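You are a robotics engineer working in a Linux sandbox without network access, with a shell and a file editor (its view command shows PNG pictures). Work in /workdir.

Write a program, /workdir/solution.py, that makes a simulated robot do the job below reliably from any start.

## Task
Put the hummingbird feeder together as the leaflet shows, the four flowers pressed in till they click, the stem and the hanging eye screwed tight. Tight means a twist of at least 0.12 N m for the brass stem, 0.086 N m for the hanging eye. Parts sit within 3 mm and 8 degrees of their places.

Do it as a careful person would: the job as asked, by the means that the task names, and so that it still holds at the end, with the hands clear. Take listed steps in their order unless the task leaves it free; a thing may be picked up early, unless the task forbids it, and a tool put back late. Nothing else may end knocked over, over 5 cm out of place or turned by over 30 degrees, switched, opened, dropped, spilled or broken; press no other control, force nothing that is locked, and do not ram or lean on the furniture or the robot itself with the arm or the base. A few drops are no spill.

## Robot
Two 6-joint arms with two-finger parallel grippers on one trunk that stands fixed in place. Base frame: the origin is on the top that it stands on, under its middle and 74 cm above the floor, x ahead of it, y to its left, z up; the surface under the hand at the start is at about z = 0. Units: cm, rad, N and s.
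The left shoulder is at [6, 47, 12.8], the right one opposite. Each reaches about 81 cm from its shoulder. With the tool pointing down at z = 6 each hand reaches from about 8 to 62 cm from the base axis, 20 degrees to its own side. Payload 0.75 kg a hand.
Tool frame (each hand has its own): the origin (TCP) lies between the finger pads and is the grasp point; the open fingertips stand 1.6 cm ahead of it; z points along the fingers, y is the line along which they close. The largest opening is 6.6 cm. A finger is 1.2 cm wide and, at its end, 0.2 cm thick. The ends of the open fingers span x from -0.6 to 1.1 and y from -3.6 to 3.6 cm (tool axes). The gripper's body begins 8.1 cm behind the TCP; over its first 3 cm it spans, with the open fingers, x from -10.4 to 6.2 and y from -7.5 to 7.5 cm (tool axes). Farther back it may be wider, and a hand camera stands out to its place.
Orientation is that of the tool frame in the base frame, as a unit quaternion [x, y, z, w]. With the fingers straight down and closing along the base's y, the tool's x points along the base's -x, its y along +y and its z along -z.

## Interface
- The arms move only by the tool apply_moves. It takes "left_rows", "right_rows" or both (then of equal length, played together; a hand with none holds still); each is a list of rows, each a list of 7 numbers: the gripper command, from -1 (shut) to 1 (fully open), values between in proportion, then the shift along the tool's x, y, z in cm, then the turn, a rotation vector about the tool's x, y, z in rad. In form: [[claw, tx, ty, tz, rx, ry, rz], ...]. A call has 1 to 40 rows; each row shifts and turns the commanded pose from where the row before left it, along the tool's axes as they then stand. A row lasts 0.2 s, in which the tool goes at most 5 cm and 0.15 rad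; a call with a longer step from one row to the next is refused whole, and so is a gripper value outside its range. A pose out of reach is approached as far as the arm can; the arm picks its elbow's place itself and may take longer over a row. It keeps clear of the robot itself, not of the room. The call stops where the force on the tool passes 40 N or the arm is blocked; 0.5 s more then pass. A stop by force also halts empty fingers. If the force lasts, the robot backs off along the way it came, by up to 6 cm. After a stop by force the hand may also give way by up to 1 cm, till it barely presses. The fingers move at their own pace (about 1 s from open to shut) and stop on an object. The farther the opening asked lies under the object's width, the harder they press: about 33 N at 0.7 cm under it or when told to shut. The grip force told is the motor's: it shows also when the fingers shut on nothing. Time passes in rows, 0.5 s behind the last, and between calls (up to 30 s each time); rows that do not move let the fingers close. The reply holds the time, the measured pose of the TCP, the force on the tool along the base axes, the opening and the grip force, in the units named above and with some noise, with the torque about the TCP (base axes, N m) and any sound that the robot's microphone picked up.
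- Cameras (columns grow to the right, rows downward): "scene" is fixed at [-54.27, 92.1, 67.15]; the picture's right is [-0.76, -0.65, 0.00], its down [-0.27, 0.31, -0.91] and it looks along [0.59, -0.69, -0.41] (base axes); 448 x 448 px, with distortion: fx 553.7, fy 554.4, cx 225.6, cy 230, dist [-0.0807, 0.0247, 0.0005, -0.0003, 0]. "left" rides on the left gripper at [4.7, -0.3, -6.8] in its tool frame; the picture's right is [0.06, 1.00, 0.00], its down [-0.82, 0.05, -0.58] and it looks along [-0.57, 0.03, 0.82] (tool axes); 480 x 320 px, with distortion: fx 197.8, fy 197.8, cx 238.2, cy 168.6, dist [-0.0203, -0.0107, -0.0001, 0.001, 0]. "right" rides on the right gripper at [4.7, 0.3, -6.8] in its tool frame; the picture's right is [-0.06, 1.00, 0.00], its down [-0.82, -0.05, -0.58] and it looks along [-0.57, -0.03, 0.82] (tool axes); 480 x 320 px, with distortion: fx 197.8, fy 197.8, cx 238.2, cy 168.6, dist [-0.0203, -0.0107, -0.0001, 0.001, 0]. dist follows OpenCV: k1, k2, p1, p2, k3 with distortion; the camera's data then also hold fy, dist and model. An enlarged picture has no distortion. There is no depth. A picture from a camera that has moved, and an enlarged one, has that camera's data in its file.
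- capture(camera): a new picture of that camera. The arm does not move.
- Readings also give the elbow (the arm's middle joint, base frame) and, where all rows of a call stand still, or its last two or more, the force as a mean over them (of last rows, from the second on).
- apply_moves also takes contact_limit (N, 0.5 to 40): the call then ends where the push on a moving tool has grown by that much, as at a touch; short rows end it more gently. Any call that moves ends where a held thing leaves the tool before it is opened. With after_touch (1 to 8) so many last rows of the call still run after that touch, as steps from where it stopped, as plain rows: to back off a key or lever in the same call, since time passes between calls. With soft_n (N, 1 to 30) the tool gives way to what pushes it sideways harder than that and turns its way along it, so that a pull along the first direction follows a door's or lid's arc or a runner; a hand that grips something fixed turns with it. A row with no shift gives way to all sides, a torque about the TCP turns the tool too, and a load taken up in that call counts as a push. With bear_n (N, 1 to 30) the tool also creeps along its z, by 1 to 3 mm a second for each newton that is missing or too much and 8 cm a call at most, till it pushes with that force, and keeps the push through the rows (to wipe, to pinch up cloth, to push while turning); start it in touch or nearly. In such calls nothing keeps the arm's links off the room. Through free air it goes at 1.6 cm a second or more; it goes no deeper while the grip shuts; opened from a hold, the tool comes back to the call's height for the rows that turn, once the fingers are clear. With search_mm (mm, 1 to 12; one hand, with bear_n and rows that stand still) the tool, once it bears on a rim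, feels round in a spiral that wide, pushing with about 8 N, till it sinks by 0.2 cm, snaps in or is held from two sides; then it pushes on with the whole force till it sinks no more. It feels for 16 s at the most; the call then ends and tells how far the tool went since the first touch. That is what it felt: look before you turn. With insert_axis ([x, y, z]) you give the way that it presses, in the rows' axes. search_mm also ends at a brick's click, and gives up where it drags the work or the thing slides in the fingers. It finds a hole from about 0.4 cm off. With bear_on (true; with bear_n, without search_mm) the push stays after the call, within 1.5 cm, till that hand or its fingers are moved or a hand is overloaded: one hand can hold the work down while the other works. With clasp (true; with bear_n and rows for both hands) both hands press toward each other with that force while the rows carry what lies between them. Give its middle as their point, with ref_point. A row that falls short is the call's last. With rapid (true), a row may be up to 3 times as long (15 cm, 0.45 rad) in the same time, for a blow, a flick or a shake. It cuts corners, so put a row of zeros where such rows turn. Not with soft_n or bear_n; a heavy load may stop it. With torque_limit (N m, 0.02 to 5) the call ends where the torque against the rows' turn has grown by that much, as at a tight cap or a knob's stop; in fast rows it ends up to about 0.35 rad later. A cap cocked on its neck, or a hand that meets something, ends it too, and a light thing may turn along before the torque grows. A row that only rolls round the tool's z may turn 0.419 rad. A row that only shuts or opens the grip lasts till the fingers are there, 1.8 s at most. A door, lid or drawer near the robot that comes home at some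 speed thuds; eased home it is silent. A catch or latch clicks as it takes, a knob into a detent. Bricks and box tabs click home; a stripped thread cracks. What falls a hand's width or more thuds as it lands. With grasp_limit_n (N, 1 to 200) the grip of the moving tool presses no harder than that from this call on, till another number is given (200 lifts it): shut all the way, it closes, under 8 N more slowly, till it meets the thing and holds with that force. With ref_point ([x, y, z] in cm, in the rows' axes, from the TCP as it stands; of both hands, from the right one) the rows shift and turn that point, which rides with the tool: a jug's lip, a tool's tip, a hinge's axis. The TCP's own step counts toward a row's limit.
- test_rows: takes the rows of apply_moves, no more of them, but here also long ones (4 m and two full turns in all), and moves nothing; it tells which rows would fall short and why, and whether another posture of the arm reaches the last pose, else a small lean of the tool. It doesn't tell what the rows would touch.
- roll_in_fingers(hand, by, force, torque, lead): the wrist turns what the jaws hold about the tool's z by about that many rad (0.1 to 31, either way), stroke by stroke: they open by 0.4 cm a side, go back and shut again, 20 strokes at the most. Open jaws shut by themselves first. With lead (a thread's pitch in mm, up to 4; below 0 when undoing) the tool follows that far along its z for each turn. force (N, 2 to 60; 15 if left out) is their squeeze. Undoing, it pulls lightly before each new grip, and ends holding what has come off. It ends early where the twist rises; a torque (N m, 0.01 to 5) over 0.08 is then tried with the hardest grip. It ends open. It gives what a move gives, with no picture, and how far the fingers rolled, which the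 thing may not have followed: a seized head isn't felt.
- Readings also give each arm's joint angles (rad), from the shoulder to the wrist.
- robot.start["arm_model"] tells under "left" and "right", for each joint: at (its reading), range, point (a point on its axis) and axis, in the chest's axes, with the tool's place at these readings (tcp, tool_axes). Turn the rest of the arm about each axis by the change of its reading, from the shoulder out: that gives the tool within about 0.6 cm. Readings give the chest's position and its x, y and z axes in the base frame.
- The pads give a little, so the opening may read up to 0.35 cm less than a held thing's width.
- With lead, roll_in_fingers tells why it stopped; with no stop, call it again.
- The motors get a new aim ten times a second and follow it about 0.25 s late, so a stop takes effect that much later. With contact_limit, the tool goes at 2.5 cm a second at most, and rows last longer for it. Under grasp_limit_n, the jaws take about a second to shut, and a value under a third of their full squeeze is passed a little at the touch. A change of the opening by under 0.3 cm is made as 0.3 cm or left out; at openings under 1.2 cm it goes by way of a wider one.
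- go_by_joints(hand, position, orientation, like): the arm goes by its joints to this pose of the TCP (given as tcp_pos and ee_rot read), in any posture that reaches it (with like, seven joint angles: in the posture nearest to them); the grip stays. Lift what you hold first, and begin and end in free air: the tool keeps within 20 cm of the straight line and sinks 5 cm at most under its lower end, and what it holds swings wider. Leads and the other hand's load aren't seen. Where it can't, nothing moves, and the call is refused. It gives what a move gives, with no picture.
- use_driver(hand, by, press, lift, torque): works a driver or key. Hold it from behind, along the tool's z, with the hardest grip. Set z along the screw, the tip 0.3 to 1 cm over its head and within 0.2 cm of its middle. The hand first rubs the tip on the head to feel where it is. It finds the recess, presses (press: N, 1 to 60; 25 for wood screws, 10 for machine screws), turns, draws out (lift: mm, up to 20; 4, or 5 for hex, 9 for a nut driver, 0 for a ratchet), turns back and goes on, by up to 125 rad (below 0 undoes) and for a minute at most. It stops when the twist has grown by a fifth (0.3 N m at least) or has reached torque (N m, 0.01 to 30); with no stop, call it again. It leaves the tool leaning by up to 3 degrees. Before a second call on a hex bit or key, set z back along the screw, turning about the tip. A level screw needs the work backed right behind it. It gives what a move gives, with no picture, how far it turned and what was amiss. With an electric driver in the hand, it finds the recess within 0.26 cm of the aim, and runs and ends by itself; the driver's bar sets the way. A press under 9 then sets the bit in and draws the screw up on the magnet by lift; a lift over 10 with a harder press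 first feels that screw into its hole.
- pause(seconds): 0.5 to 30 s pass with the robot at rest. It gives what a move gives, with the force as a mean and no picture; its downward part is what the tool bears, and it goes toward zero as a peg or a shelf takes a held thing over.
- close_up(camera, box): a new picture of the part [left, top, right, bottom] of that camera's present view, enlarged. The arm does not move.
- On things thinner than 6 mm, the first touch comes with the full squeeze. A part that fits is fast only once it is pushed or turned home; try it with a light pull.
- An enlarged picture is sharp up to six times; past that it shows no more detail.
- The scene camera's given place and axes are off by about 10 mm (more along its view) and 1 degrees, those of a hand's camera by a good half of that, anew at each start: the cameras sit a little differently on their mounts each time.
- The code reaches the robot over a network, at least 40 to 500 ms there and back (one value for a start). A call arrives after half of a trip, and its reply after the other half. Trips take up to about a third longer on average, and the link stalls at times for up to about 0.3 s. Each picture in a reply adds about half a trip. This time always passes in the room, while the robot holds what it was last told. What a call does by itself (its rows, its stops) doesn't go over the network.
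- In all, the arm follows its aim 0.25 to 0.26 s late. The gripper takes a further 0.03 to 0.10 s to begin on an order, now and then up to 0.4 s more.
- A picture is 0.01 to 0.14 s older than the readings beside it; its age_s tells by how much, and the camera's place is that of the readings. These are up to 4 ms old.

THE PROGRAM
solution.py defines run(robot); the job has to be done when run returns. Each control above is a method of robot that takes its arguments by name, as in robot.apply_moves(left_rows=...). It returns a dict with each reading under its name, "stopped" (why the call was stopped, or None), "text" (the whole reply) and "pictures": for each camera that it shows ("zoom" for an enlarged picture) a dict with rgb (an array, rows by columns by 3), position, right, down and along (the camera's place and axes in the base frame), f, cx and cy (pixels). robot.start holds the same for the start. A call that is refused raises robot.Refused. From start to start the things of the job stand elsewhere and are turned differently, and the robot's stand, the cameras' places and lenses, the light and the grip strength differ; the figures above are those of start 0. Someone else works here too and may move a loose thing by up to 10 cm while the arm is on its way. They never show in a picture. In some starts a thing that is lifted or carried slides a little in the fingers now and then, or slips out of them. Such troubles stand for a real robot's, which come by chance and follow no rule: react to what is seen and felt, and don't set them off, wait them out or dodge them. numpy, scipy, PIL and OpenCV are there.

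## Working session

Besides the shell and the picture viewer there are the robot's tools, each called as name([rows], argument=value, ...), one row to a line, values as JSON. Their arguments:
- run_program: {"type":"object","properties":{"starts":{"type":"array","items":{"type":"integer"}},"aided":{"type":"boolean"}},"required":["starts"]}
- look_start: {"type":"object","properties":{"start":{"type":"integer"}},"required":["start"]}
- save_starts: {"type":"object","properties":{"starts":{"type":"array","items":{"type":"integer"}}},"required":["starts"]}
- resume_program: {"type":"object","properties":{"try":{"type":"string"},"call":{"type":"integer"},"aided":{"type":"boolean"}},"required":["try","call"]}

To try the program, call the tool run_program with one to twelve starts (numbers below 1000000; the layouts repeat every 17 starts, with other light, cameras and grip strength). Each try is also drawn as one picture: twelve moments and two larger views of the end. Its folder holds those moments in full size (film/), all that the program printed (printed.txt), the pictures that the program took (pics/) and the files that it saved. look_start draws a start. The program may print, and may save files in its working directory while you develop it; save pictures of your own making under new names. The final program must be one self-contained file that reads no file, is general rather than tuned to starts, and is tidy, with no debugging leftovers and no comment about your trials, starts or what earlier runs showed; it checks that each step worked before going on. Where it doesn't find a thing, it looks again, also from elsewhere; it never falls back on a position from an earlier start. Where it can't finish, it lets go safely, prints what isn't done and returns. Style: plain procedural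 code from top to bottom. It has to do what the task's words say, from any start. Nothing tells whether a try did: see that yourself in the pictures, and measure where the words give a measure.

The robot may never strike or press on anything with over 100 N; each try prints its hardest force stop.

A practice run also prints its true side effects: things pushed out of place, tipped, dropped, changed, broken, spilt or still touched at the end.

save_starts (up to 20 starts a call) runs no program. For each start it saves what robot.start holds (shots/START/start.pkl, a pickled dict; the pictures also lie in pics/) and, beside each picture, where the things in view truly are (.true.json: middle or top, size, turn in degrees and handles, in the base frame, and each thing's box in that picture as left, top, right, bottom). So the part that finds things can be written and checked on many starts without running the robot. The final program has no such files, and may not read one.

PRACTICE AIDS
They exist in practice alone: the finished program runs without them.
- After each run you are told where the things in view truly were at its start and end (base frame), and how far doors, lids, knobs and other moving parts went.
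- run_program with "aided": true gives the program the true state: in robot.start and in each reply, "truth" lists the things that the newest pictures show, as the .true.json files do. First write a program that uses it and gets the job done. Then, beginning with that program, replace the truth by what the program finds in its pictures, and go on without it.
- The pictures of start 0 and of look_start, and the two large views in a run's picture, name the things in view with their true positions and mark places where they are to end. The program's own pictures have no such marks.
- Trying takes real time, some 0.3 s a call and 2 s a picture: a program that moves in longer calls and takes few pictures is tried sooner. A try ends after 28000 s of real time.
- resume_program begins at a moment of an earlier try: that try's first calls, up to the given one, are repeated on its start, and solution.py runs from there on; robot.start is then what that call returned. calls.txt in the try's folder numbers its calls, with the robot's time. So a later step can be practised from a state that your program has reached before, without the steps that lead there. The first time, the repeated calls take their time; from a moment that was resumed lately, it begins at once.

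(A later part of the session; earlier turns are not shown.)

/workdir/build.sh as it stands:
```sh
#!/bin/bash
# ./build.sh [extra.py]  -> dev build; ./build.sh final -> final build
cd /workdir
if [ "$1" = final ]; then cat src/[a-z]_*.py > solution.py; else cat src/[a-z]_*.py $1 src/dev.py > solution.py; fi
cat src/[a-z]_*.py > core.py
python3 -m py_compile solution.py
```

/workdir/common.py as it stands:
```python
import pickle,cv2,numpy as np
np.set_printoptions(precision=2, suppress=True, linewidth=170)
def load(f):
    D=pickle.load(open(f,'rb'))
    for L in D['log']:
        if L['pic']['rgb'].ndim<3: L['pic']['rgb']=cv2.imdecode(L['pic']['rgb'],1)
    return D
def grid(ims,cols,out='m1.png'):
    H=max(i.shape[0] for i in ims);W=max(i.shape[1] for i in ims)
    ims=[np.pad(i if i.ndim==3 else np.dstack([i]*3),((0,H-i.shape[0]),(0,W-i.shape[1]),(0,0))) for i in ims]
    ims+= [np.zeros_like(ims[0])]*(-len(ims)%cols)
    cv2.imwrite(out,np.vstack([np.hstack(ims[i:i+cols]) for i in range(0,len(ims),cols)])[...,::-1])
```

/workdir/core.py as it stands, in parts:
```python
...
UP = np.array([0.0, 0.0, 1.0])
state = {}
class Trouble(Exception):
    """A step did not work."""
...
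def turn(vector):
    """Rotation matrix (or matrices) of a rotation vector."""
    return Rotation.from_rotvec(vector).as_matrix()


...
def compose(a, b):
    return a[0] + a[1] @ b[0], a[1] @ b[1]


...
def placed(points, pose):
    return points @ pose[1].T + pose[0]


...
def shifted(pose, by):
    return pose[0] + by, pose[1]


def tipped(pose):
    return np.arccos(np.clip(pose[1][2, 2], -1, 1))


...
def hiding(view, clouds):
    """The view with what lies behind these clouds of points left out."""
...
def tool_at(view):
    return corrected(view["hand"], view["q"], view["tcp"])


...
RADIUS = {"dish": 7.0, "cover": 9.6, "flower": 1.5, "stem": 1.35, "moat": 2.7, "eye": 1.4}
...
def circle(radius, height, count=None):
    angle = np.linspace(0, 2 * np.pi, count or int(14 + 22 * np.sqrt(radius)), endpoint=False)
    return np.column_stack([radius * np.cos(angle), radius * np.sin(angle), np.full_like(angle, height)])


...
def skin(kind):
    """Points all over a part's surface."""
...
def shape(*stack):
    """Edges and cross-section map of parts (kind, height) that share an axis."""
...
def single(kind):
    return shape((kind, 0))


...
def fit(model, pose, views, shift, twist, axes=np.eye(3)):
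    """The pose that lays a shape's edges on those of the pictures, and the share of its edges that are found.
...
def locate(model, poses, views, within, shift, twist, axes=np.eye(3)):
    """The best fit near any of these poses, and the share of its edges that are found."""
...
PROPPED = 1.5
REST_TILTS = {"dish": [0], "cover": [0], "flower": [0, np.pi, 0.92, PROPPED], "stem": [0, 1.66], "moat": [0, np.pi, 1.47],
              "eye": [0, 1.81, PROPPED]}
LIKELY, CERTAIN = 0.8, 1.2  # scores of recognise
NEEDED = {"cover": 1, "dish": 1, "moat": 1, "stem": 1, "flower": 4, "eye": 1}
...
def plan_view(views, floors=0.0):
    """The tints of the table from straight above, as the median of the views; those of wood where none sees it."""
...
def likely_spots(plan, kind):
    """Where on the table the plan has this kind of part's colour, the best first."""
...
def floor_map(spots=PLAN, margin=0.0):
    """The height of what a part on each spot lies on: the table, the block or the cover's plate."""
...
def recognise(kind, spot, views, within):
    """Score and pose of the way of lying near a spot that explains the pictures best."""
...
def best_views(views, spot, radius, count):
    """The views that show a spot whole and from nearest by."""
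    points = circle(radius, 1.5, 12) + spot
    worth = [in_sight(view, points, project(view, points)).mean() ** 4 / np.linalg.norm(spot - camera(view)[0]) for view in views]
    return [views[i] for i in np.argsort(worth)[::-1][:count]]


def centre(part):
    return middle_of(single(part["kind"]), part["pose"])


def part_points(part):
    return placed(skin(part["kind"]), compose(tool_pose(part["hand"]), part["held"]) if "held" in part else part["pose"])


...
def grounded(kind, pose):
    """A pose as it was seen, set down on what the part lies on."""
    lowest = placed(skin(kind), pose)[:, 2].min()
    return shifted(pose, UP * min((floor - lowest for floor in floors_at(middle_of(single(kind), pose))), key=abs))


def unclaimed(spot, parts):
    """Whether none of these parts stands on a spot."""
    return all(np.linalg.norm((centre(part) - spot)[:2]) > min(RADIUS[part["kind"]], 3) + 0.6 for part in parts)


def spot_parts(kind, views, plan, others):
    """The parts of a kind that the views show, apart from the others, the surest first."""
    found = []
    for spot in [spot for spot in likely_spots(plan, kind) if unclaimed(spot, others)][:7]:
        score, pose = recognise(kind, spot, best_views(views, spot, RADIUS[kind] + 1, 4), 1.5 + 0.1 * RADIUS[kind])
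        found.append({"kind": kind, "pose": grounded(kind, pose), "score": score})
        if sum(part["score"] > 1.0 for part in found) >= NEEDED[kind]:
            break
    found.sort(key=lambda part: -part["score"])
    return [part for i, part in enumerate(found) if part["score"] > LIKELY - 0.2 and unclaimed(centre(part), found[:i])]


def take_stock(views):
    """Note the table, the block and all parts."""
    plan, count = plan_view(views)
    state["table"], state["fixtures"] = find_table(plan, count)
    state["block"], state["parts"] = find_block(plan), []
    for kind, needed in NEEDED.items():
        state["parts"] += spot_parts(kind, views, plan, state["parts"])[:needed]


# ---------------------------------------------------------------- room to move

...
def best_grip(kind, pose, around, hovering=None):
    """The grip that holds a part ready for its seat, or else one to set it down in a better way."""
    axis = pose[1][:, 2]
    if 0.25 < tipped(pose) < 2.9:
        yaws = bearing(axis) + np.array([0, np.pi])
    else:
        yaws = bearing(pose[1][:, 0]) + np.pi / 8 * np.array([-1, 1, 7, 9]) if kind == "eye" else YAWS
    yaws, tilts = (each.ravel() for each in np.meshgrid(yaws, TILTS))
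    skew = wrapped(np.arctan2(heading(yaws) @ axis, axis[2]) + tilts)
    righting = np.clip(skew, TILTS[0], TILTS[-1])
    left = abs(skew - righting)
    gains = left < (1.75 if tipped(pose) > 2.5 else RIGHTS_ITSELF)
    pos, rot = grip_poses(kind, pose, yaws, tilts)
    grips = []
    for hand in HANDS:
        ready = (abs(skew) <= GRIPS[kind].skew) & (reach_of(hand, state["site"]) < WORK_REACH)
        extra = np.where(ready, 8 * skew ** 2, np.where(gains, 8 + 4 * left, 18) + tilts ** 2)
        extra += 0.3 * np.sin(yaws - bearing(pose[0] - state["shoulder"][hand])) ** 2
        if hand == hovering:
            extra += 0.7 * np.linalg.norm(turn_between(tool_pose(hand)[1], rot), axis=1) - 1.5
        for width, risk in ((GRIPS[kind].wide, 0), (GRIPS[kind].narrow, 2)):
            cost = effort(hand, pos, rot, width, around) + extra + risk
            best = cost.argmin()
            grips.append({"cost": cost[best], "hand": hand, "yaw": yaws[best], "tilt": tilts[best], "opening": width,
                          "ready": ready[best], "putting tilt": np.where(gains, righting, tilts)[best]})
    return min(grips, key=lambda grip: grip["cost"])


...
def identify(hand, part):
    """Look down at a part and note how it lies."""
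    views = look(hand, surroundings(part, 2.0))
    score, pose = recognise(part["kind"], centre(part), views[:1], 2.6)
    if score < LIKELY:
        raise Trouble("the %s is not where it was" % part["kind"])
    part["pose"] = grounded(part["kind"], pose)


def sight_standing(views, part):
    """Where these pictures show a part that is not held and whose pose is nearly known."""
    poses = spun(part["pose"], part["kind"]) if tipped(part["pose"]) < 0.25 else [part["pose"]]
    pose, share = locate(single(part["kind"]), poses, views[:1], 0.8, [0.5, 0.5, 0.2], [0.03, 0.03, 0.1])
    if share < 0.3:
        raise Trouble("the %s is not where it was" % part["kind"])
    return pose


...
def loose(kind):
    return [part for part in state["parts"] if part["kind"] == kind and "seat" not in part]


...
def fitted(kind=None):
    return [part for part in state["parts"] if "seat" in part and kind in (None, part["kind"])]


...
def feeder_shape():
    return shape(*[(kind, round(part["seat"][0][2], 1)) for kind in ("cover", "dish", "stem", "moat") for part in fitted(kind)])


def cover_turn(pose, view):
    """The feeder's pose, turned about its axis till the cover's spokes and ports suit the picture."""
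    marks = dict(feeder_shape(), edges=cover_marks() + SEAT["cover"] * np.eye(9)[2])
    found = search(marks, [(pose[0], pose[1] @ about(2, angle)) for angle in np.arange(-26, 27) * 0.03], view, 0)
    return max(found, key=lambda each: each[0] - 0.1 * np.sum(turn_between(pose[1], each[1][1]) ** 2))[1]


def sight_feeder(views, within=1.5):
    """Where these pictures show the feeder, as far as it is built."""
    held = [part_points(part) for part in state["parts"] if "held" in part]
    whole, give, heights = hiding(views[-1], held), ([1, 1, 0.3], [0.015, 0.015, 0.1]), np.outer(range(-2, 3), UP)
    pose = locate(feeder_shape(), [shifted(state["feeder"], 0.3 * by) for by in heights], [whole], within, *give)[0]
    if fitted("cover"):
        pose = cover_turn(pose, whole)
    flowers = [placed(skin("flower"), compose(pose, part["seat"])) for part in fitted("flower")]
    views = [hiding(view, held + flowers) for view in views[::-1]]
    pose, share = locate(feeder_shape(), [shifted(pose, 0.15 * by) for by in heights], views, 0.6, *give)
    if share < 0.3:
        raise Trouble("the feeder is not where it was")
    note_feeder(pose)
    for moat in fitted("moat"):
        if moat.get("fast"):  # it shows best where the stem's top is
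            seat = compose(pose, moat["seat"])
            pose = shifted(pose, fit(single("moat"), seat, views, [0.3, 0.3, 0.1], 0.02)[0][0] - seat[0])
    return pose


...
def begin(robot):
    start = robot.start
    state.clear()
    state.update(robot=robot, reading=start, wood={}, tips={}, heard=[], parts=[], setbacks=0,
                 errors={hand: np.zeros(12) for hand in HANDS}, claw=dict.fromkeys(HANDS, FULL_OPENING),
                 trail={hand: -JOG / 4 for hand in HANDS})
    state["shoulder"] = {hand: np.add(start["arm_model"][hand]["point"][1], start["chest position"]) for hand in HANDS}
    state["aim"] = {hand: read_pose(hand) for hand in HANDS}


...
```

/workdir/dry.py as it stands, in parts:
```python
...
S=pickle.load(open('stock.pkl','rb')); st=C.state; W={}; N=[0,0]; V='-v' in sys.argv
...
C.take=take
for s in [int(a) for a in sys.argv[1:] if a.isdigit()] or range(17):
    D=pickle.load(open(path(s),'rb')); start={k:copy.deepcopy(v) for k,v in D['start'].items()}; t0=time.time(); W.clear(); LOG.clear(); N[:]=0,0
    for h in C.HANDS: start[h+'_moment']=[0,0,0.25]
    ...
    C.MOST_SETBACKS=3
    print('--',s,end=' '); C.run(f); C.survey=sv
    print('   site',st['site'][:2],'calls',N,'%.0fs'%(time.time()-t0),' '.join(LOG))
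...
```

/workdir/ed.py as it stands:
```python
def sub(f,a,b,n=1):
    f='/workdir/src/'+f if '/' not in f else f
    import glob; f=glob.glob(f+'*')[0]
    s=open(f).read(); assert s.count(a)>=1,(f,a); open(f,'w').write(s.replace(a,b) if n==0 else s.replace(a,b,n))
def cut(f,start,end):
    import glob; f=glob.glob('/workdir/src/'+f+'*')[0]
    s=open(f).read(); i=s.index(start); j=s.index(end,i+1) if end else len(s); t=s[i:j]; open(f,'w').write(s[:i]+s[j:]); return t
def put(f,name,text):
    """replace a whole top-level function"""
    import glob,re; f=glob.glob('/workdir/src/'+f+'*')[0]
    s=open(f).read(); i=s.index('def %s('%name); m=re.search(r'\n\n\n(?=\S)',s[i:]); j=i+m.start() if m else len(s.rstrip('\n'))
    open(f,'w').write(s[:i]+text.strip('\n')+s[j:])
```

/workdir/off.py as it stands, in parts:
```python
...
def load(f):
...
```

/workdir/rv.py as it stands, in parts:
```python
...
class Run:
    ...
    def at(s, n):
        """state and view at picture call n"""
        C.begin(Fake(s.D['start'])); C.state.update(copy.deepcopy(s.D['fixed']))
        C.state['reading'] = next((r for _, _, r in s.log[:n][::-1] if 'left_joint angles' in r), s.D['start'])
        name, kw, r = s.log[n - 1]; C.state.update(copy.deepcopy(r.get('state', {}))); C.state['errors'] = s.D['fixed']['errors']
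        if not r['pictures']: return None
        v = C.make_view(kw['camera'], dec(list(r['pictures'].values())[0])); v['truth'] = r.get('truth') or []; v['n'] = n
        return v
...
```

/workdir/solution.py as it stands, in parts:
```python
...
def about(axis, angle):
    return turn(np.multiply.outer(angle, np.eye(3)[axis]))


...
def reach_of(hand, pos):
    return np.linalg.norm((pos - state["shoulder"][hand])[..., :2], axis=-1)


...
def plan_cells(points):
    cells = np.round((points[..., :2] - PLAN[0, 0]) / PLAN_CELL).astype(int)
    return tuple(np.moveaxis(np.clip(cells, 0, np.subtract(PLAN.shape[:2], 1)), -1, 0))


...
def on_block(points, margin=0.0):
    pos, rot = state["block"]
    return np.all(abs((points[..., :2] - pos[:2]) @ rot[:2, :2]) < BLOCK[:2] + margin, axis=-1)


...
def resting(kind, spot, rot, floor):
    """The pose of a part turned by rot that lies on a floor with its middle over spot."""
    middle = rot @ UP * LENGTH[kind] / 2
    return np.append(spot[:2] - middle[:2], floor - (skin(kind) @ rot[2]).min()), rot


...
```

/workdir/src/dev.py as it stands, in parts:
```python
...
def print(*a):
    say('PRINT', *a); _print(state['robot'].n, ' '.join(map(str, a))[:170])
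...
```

View /workdir/m1.png

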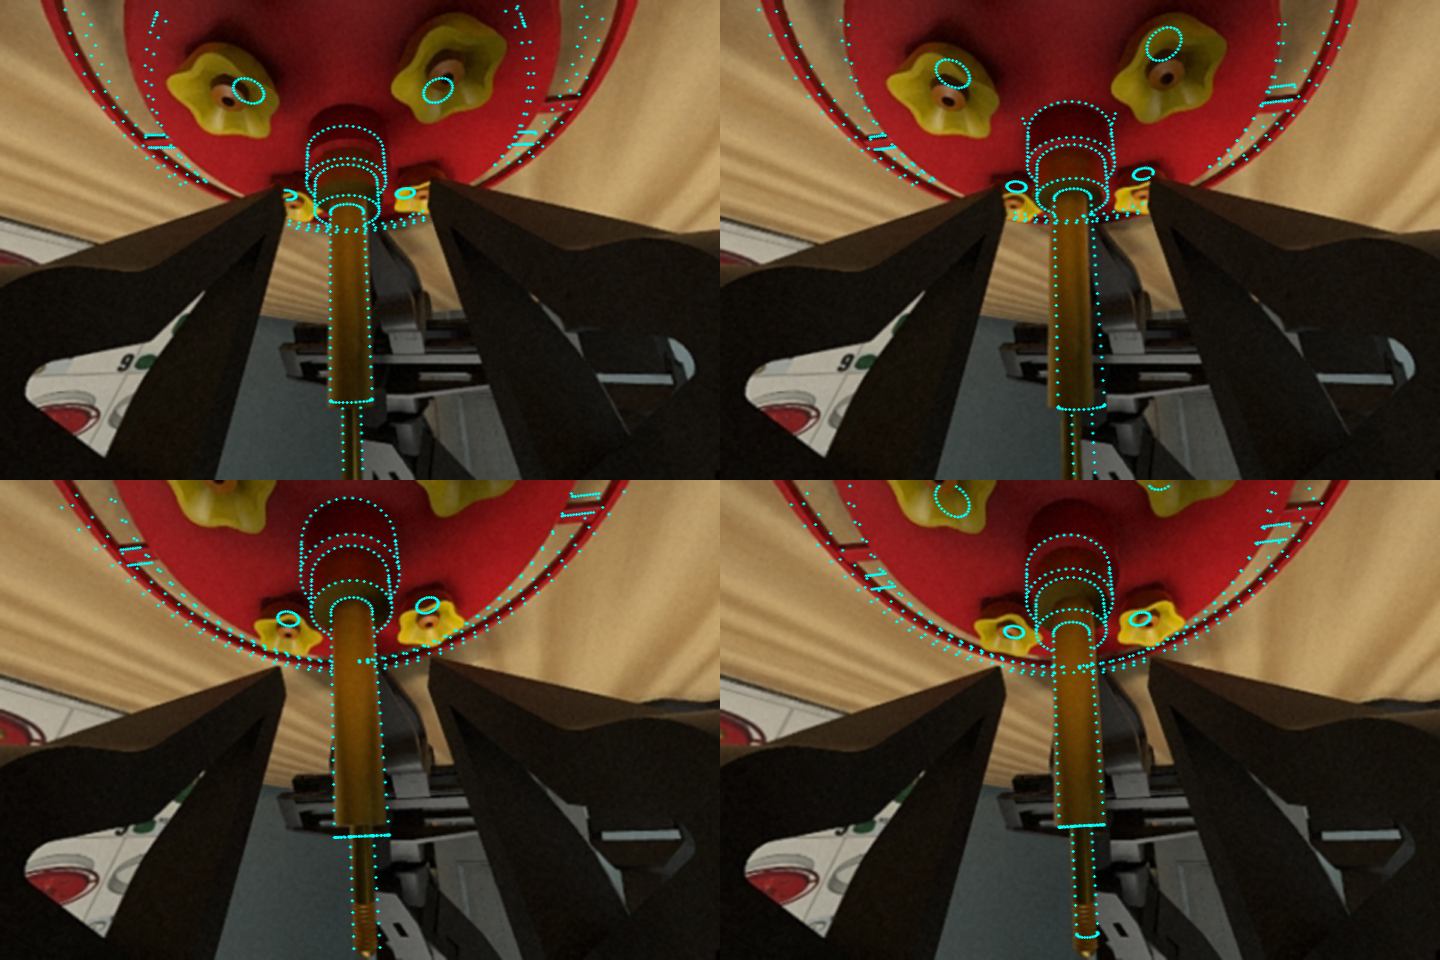

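```bash
cd /workdir; cat > q15.py <<'E'
from rv import *
import time
from core import *
def variant(views, within, cover_first, leans1, leans2):
    held = [part_points(part) for part in state["parts"] if "held" in part]
    whole, give, heights = hiding(views[-1], held), ([1, 1, 0.3], [0.015, 0.015, 0.1]), np.outer(range(-2, 3), UP)
    def leaning(pose, by): 
        pivot = placed(3 * UP, pose)
        return [pose] + [(pivot - turn(w) @ pose[1] @ (3 * UP), turn(w) @ pose[1]) for w in (circle(by, 0, 6) if by else [])]
    first = shape(*feeder_shape()["stack"][:1]) if cover_first else feeder_shape()
    pose = locate(first, [shifted(p, 0.3 * by) for by in heights for p in leaning(state["feeder"], leans1)], [whole], within, *give)[0]
    if fitted("cover"):
        pose = cover_turn(pose, whole)
    flowers = [placed(skin("flower"), compose(pose, part["seat"])) for part in fitted("flower")]
    views = [hiding(view, held + flowers) for view in views[::-1]]
    return locate(feeder_shape(), [shifted(p, 0.15 * by) for by in heights for p in leaning(pose, leans2)], views, 0.6 if cover_first < 2 else 0.3, *give)
VAR=dict(A=(0,0,0),B=(1,0,0),C=(1,0,0.025),D=(0,0.03,0),E=(2,0,0.025))
out=[]
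for run in sys.argv[2:]:
    R=Run(run)
    for n,name,pose,_ in R.D['events']:
        if name!='sight_feeder' or R.log[n-1][0] not in('capture','close_up'): continue
        V=[R.at(n-1)] if R.log[n-1][0]=='close_up' else []
        V=[R.at(n)]+V
        T=[t for t in V[0]['truth'] if 'cover' in t['name']]
        if not fitted('stem') or not T or np.linalg.norm(T[0]['centre'][:2]-state['feeder'][0][:2])>2.5: continue
        row=dict(run=run,n=n,hand=V[0]['hand'],tilt=np.arccos(-tool_at(V[0])[1][2,2]),moat=bool(fitted('moat')),true=np.array(T[0]['centre']))
        for k,a in VAR.items():
            t=time.time(); row[k]=variant(V,1.5,*a)+(time.time()-t,)
        out.append(row)
pickle.dump(out,open(sys.argv[1],'wb'))
E
(timeout 560 python3 q15.py b1.pkl 054_start{18,20,23,24,25} 035_start15 >o1.txt 2>&1 &); timeout 560 python3 q15.py b2.pkl 046_start8 055_start{29,31,32,33,34}; sleep 20; cat o1.txt; cat > q16.py <<'E'
from core import *
import pickle,sys
O=sum([pickle.load(open(f,'rb')) for f in sys.argv[1:]],[]); K=[k for k in O[0] if len(k)==1 and k.isupper()]
print(len(O))
for side in (1,0):
  for k in K:
    rows=[r for r in O if (r['tilt']>0.5)==side]
    err=lambda r,k:placed(3.45*UP,r[k][0])-r['true']
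    med={(r['run'],r['hand']):np.median([err(x,j) for x in O if (x['run'],x['hand'])==(r['run'],r['hand']) for j in K],axis=0) for r in rows}
    e=np.array([np.linalg.norm(err(r,k)-med[r['run'],r['hand']]) for r in rows]); s=np.array([r[k][1] for r in rows])
    print('side' if side else 'top',k,len(rows),'share mean %.3f'%s.mean(),np.sort(s)[:4].round(2),'err mean %.3f'%e.mean(),np.sort(e)[-4:].round(2),'%.1fs'%np.mean([r[k][2] for r in rows]))
E
python3 q16.py b1.pkl b2.pkl
```

```text
Traceback (most recent call last):
  File "/workdir/q16.py", line 3, in <module>
    O=sum([pickle.load(open(f,'rb')) for f in sys.argv[1:]],[]); K=[k for k in O[0] if len(k)==1 and k.isupper()]
                       ~~~~^^^^^^^^
FileNotFoundError: [Errno 2] No such file or directory: 'b1.pkl'
```

```bash
cd /workdir; python3 - <<'E'
s=open('q15.py').read()
s=s.replace("        for k,a in VAR.items():","        if row['tilt']<0.5 and n%4: continue\n        for k,a in VAR.items():").replace("        out.append(row)\n","        out.append(row); pickle.dump(out,open(sys.argv[1],'wb'))\n")
open('q15.py','w').write(s)
E
export OMP_NUM_THREADS=1 OPENBLAS_NUM_THREADS=1; (timeout 540 python3 q15.py b1.pkl 054_start{23,18,20,24,25,26,28} 035_start15 >o1.txt 2>&1 &); timeout 540 python3 q15.py b2.pkl 046_start8 055_start{31,29,32,33,34,35,36}; sleep 15; cat o1.txt; python3 q16.py b1.pkl b2.pkl
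```

```text
40
side A 19 share mean 0.515 [0.34 0.4  0.43 0.45] err mean 0.218 [0.31 0.32 0.37 1.24] 0.5s
side B 19 share mean 0.508 [0.38 0.41 0.41 0.46] err mean 0.214 [0.27 0.49 0.61 1.08] 0.5s
side C 19 share mean 0.503 [0.33 0.4  0.41 0.41] err mean 0.249 [0.37 0.46 0.48 1.24] 0.6s
side D 19 share mean 0.530 [0.43 0.44 0.45 0.48] err mean 0.134 [0.21 0.23 0.24 0.3 ] 0.7s
side E 19 share mean 0.509 [0.35 0.4  0.41 0.46] err mean 0.228 [0.31 0.48 0.67 1.24] 0.6s
top A 21 share mean 0.638 [0.54 0.55 0.56 0.58] err mean 0.098 [0.16 0.16 0.17 0.23] 0.7s
top B 21 share mean 0.624 [0.49 0.53 0.54 0.55] err mean 0.108 [0.17 0.19 0.22 0.37] 0.6s
top C 21 share mean 0.630 [0.53 0.53 0.55 0.55] err mean 0.115 [0.17 0.19 0.22 0.37] 0.7s
top D 21 share mean 0.638 [0.54 0.55 0.56 0.58] err mean 0.095 [0.16 0.16 0.17 0.23] 0.8s
top E 21 share mean 0.630 [0.53 0.53 0.55 0.55] err mean 0.115 [0.17 0.19 0.22 0.37] 0.7s
```

```bash
cd /workdir; cat > q17.py <<'E'
from rv import *
for run,n,kind in [('055_start31',191,'cover'),('055_start42',56,'cover'),('055_start33',160,'cover'),('055_start34',57,'flower'),('055_start34',391,'flower'),('055_start34',171,'flower'),('055_start30',207,'flower'),('055_start30',334,'flower'),('055_start30',398,'flower'),('055_start43',733,'moat'),('035_start14',847,'moat'),('054_start19',232,'flower'),('054_start25',198,'flower')]:
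    R=Run(run); v=R.at(n); tip=C.placed(C.TIP,C.tool_at(v))
    p=min(C.loose(kind),key=lambda p:np.linalg.norm((C.centre(p)-tip)[:2]))
    out=[]
    for k in [kind]+['eye']*(kind=='flower'):
        s,q=C.recognise(k,C.centre(p),[v],2.6); out.append('%s %.2f (share %.2f) t%.0f'%(k,s,C.fit(C.single(k),q,[v],.01,.001)[1],np.degrees(C.tipped(q))))
    print(run,n,*out)
E
cat > e56.py <<'E'
from ed import *
sub('g','"flower": [0, np.pi, 0.92, PROPPED]','"flower": [0, np.pi, 0.92, PROPPED, 2.0]')
sub('i','1.75 if tipped(pose) > 2.5 else','1.75 if tipped(pose) > 1.9 else')
sub('j','''    pose = locate(feeder_shape(), [shifted(state["feeder"], 0.3 * by) for by in heights], [whole], within, *give)[0]
''','''    leans = turn([np.zeros(3), *circle(0.03, 0, 6)[:6 * len(fitted("stem"))]])
    poses = [(state["feeder"][0] + 0.3 * by, lean @ state["feeder"][1]) for by in heights for lean in leans]
    pose = locate(feeder_shape(), poses, [whole], within, *give)[0]
''')
E
python3 e56.py; ./build.sh; export OMP_NUM_THREADS=1 OPENBLAS_NUM_THREADS=1; python3 q17.py
```

```text
055_start31 191 cover 0.16 (share 0.12) t0
055_start42 56 cover 0.91 (share 0.43) t0
055_start33 160 cover 0.93 (share 0.42) t0
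055_start34 57 flower -0.10 (share 0.17) t85 eye -0.03 (share 0.17) t0
055_start34 391 flower 0.63 (share 0.41) t180 eye 0.59 (share 0.36) t86
055_start34 171 flower 1.27 (share 0.64) t116 eye 0.64 (share 0.46) t87
055_start30 207 flower 0.07 (share 0.29) t57 eye 0.14 (share 0.24) t86
055_start30 334 flower 0.68 (share 0.43) t50 eye 1.25 (share 0.59) t104
055_start30 398 flower 0.63 (share 0.45) t52 eye 1.29 (share 0.65) t104
055_start43 733 moat 0.29 (share 0.31) t83
035_start14 847 moat 0.88 (share 0.46) t180
054_start19 232 flower 0.17 (share 0.28) t111 eye 0.34 (share 0.43) t103
054_start25 198 flower 0.16 (share 0.37) t87 eye 0.16 (share 0.35) t1
```

```bash
cd /workdir; cat > e57.py <<'E'
from ed import *
sub('g','LIKELY, CERTAIN = 0.8, 1.2','LIKELY, CERTAIN = 0.75, 1.2')
put('g','spot_parts','''def spot_parts(kind, views, plan):
    """The parts of a kind that the views may show, apart from those noted; less sure where a close look has failed before."""
    found = []
    for spot in [spot for spot in likely_spots(plan, kind) if unclaimed(spot, state["parts"])][:10]:
        score, pose = recognise(kind, spot, best_views(views, spot, RADIUS[kind] + 1, 4), 1.5 + 0.1 * RADIUS[kind])
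        if score > LIKELY - 0.2:
            doubt = 0.2 * sum(not unclaimed(spot, [part]) for part in state["misread"] if part["kind"] == kind)
            found.append({"kind": kind, "pose": grounded(kind, pose), "score": score - doubt})
        if sum(part["score"] > 1.1 for part in found) >= missing(kind):
            break
    return found


def missing(kind):
    return NEEDED[kind] - sum(part["kind"] == kind for part in state["parts"])


def note_parts(views):
    """Note the parts that are missing. From afar flowers and the eye look alike, so the better fit gets a spot."""
    for kinds in (["cover"], ["dish"], ["moat"], ["stem"], ["flower", "eye"]):
        plan = plan_view(views, floor_map())[0]
        found = [part for kind in filter(missing, kinds) for part in spot_parts(kind, views, plan)]
        for part in sorted(found, key=lambda part: -part["score"]):
            if missing(part["kind"]) and unclaimed(centre(part), state["parts"]):
                state["parts"].append(part)
''')
sub('g','''    for kind, needed in NEEDED.items():
        state["parts"] += spot_parts(kind, views, plan, state["parts"])[:needed]''','''    note_parts(views)''')
sub('z','''    for kind, needed in NEEDED.items():
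        missing = needed - len(fitted(kind))
        if missing:
            state["parts"] += spot_parts(kind, views, plan_view(views, floor_map())[0], state["parts"])[:missing]
''','''    note_parts(views)
''')
sub('z','heard=[], parts=[], setbacks=0,','heard=[], parts=[], misread=[], setbacks=0,')
sub('i','''    if score < LIKELY:
''','''    if score < LIKELY:
        state["misread"].append(part)
''')
sub('i','''    if share < 0.3:
        raise Trouble("the %s is not to be seen in the fingers" % kind)''','''    if share < least_share(kind):
        raise Trouble("the %s is not to be seen in the fingers" % kind)''')
sub('i','''    if share < 0.3:
        raise Trouble("the %s is not where it was" % part["kind"])''','''    if share < least_share(part["kind"]):
        raise Trouble("the %s is not where it was" % part["kind"])''')
sub('i','''def sight_standing(''','''def least_share(kind):
    """The share of a part's edges that a picture must show; those of the clear dish are faint."""
    return 0.15 if kind == "dish" else 0.3


def sight_standing(''')
E
python3 e57.py; ./build.sh; cat > q18.py <<'E'
"""take_stock on logged surveys"""
from rv import *
import time
NAME=dict(cover='cover',dish='dish',moat='moat',stem='stem',flower='flower',eye='eye')
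sp=C.spot_parts
for run in sys.argv[1:]:
    R=Run(run); V=[R.at(n) for n in [i+1 for i,(n,kw,r) in enumerate(R.log) if n=='capture'][:22]]; t0=time.time()
    T={(k,tuple(np.round(t['centre'],0))):t for v in V for t in v['truth'] for k in NAME if k in t['name']}
    ALL=[]
    def spy(*a): r=sp(*a); ALL.extend(r); return r
    C.spot_parts=spy; C.take_stock(V); P=C.state['parts']
    near=lambda p:min(((np.linalg.norm((C.centre(p)-t['centre'])[:2]),k[0],t['tilt']) for k,t in T.items()))
    good=lambda p:near(p)[0]<3 and near(p)[1]==p['kind']
    print(run[:3]+'/'+run[9:],'%.0fs'%(time.time()-t0),len(P),*['%s%.2f%s'%(p['kind'][0],p['score'],'' if good(p) and abs(near(p)[2]-np.degrees(C.tipped(p['pose'])))<25 else '(t%.0f/%d)'%(np.degrees(C.tipped(p['pose'])),near(p)[2]) if good(p) else '!!!') for p in P],'| false',*['%s%.2f@%s'%(p['kind'][0],p['score'],near(p)[1][0] if near(p)[0]<3 else '-') for p in sorted(ALL,key=lambda p:-p['score']) if not good(p)][:2],flush=True)
E
export OMP_NUM_THREADS=1 OPENBLAS_NUM_THREADS=1; (timeout 570 python3 q18.py $(cd runs; ls -d 054_*) >o1.txt 2>&1 &); timeout 570 python3 q18.py $(cd runs; ls -d 055_*); cat o1.txt
```

```text
055/29 21s 9 c1.61 d1.07 m1.60 s1.53 f1.37 f1.31 f1.29 f1.21 e1.20(t1/104) | false e0.85@f e0.80@f
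055/30 46s 9 c1.57 d0.89 m1.15 s1.09 e1.09 f1.01 f0.95 f0.89 f0.79 | false f0.96@e e0.69@f
055/31 38s 9 c1.29 d0.94 m1.34 s1.41 f1.36 f1.24 f1.21 f1.13 e1.06 | false e0.77@f e0.76@f
055/32 37s 9 c1.41 d0.89 m1.31 s1.31 f1.28 f1.20 f1.10 f1.08 e1.06 | false e0.83@f e0.74@f
055/33 25s 9 c1.29 d1.16 m1.27 s1.55 f1.46 f1.43 f1.40 e1.34 f1.11 | false e0.85@f e0.78@f
055/34 20s 9 c1.43 d1.01 m0.98(t180/0) s1.36 f1.36 f1.36 f1.29 f1.25 e1.22 | false e0.80@f s0.70@f
055/35 32s 9 c1.59 d1.03 m1.33 s1.24 f1.29 f1.29 f1.26 f1.16 e0.95 | false e0.82@f e0.75@f
055/36 35s 9 c1.40 d1.04 m1.40 s1.23 f1.29 f1.25 f1.16 f1.02 e0.96 | false e0.86@f e0.70@f
055/41 27s 9 c1.43 d1.02 m1.12(t179/0) s1.49 f1.46 f1.44 e1.29 f1.23 f1.22 | false e0.71@f e0.67@f
055/42 25s 9 c1.27 d0.99 m1.32 s1.57 f1.35 f1.33 f1.31 f1.24 e1.04(t1/104) | false e0.74@f e0.73@f
055/43 18s 9 c1.54 d1.02 m1.52 s1.38 f1.43 f1.36 f1.34 f1.33 e1.19 | false e0.84@f e0.73@f
055/44 25s 9 c1.45 d0.95 m1.34 s1.55 f1.32 f1.30 f1.23 f1.17 e1.10 | false e0.78@f s0.74@f
054/17 20s 9 c1.55 d1.03 m1.05(t180/0) s1.32 f1.40 f1.39 f1.31 f1.27 e1.19 | false e0.78@f s0.72@f
054/18 40s 9 c1.56 d1.01 m1.29 s1.30 f1.22 f1.22 f1.21 f1.17 e1.07 | false e0.81@f e0.70@f
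054/19 35s 9 c1.44 d1.06 m1.36 s1.20 f1.32 f1.31 f1.15 f1.02(t49/0) e0.92 | false e0.90@f s0.72@f
054/20 43s 9 c1.60 d1.06 m1.28 s1.38 f1.20 f1.14 f1.12 e1.02 f0.95 | false e0.76@f e0.71@f
054/21 21s 9 c1.55 d1.10 m1.51 s1.59 f1.43 f1.40 f1.36 f1.30 e1.28 | false e0.87@f e0.76@f
054/22 21s 9 c1.61 d1.06 m1.44 s1.50 f1.30 f1.30 e1.27 f1.23 f1.22 | false e0.93@f e0.72@f
054/23 20s 9 c1.56 d1.14 m1.45 s1.62 f1.46 f1.45 e1.34 f1.31 f1.26 | false e0.94@f e0.84@f
054/24 27s 9 c1.61 d1.12 m1.13(t179/0) s1.41 f1.44 f1.27 f1.26 e1.13 f1.11 | false e0.69@f e0.67@f
054/25 21s 9 c1.40 d1.01 m1.43 s1.66 f1.46 f1.44 f1.43 f1.38 e1.15 | false e0.78@f e0.74@f
054/26 22s 9 c1.48 d0.94 m1.53 s1.44 f1.43 f1.41 f1.37 f1.31 e1.26 | false e0.90@f e0.77@f
054/27 27s 9 c1.63 d1.15 m1.53 s1.55 f1.34 f1.26 e1.24 f1.21 f1.18 | false e0.84@f e0.79@f
054/28 21s 9 c1.46 d1.05 m1.31 s1.48 f1.37 f1.35 f1.26 f1.22 e1.14 | false e0.83@f e0.76@f
```

```bash
cd /workdir; python3 - <<'E'
s=open('dry.py').read()
s=s.replace("for s in [int(a) for a in sys.argv[1:] if a.isdigit()] or range(17):\n","""def mod():
    if seed<17: return
    rng=np.random.default_rng(seed); P=st['parts']; small=[p for p in P if p['kind'] in('flower','moat','eye')]
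    done=[p for p in P if not any(p is x for x in small)]; dish=lambda Q:[p for p in Q if p['kind']=='dish'][0]['pose'][0]*[1,1,0]
    edge=C.distance_transform_edt(st['table']&~C.on_block(C.PLAN),sampling=C.PLAN_CELL); size=lambda k:2.2 if k=='eye' else C.RADIUS[k]
    for p in small:
        while True:
            Q=S[int(rng.integers(17))]['parts']; same=[x for x in Q if x['kind']==p['kind']]; src=same[rng.integers(len(same))]
            spot=C.centre(src)*[1,1,0]-dish(Q)+dish(P)+np.append(rng.normal(0,3,2),0)
            if edge[C.plan_cells(spot)]>size(p['kind'])+1 and min(C.reach_of(h,spot) for h in C.HANDS)<56 and spot[0]>-8 and all(np.linalg.norm((C.centre(x)-spot)[:2])>size(x['kind'])+size(p['kind'])+0.8 for x in done): break
        p['pose']=C.resting(p['kind'],spot,C.about(2,rng.uniform(0,6.3))@src['pose'][1],0); done.append(p)
for seed in [int(a) for a in sys.argv[1:] if a.isdigit()] or range(17):
    s=seed%17
""").replace("print('--',s,end=' ')","print('--',seed,end=' ')")
open('dry.py','w').write(s)
E
./build.sh; cp solution.py sol_056.py; cp -r src src_old_056; export OMP_NUM_THREADS=1 OPENBLAS_NUM_THREADS=1; nohup nice python3 dry.py $(seq 100 184) > d1.txt 2>&1 &
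sleep 100; cat /workdir/d1.txt | cut -c1-170
```

```text
-- 100 The feeder is put together.
   site [20. -0.] calls [969, 2612] 24s Rf Ld Lc Rf Rf Rf Rf Rs sw-0.2 Rm Re97! Re
-- 101 Setback: no hand can get at the eye
Setback: no hand can get at the eye
Setback: no hand can get at the eye
Not done: dish, cover, flower, stem, moat, eye
   site [18.   1.5] calls [170, 1179] 8s 
-- 102 The feeder is put together.
   site [18.5  2. ] calls [996, 2820] 26s Ld Lc Rf Rf Rf Lf Rs sw-0.1 Lm179! Lm84! Lm Re86! Re
-- 103 The feeder is put together.
   site [20. -0.] calls [968, 2601] 24s Rd Lc Rf Lf Rf Lf Rs sw-0.2 Rm Re98! Re104! Re
```

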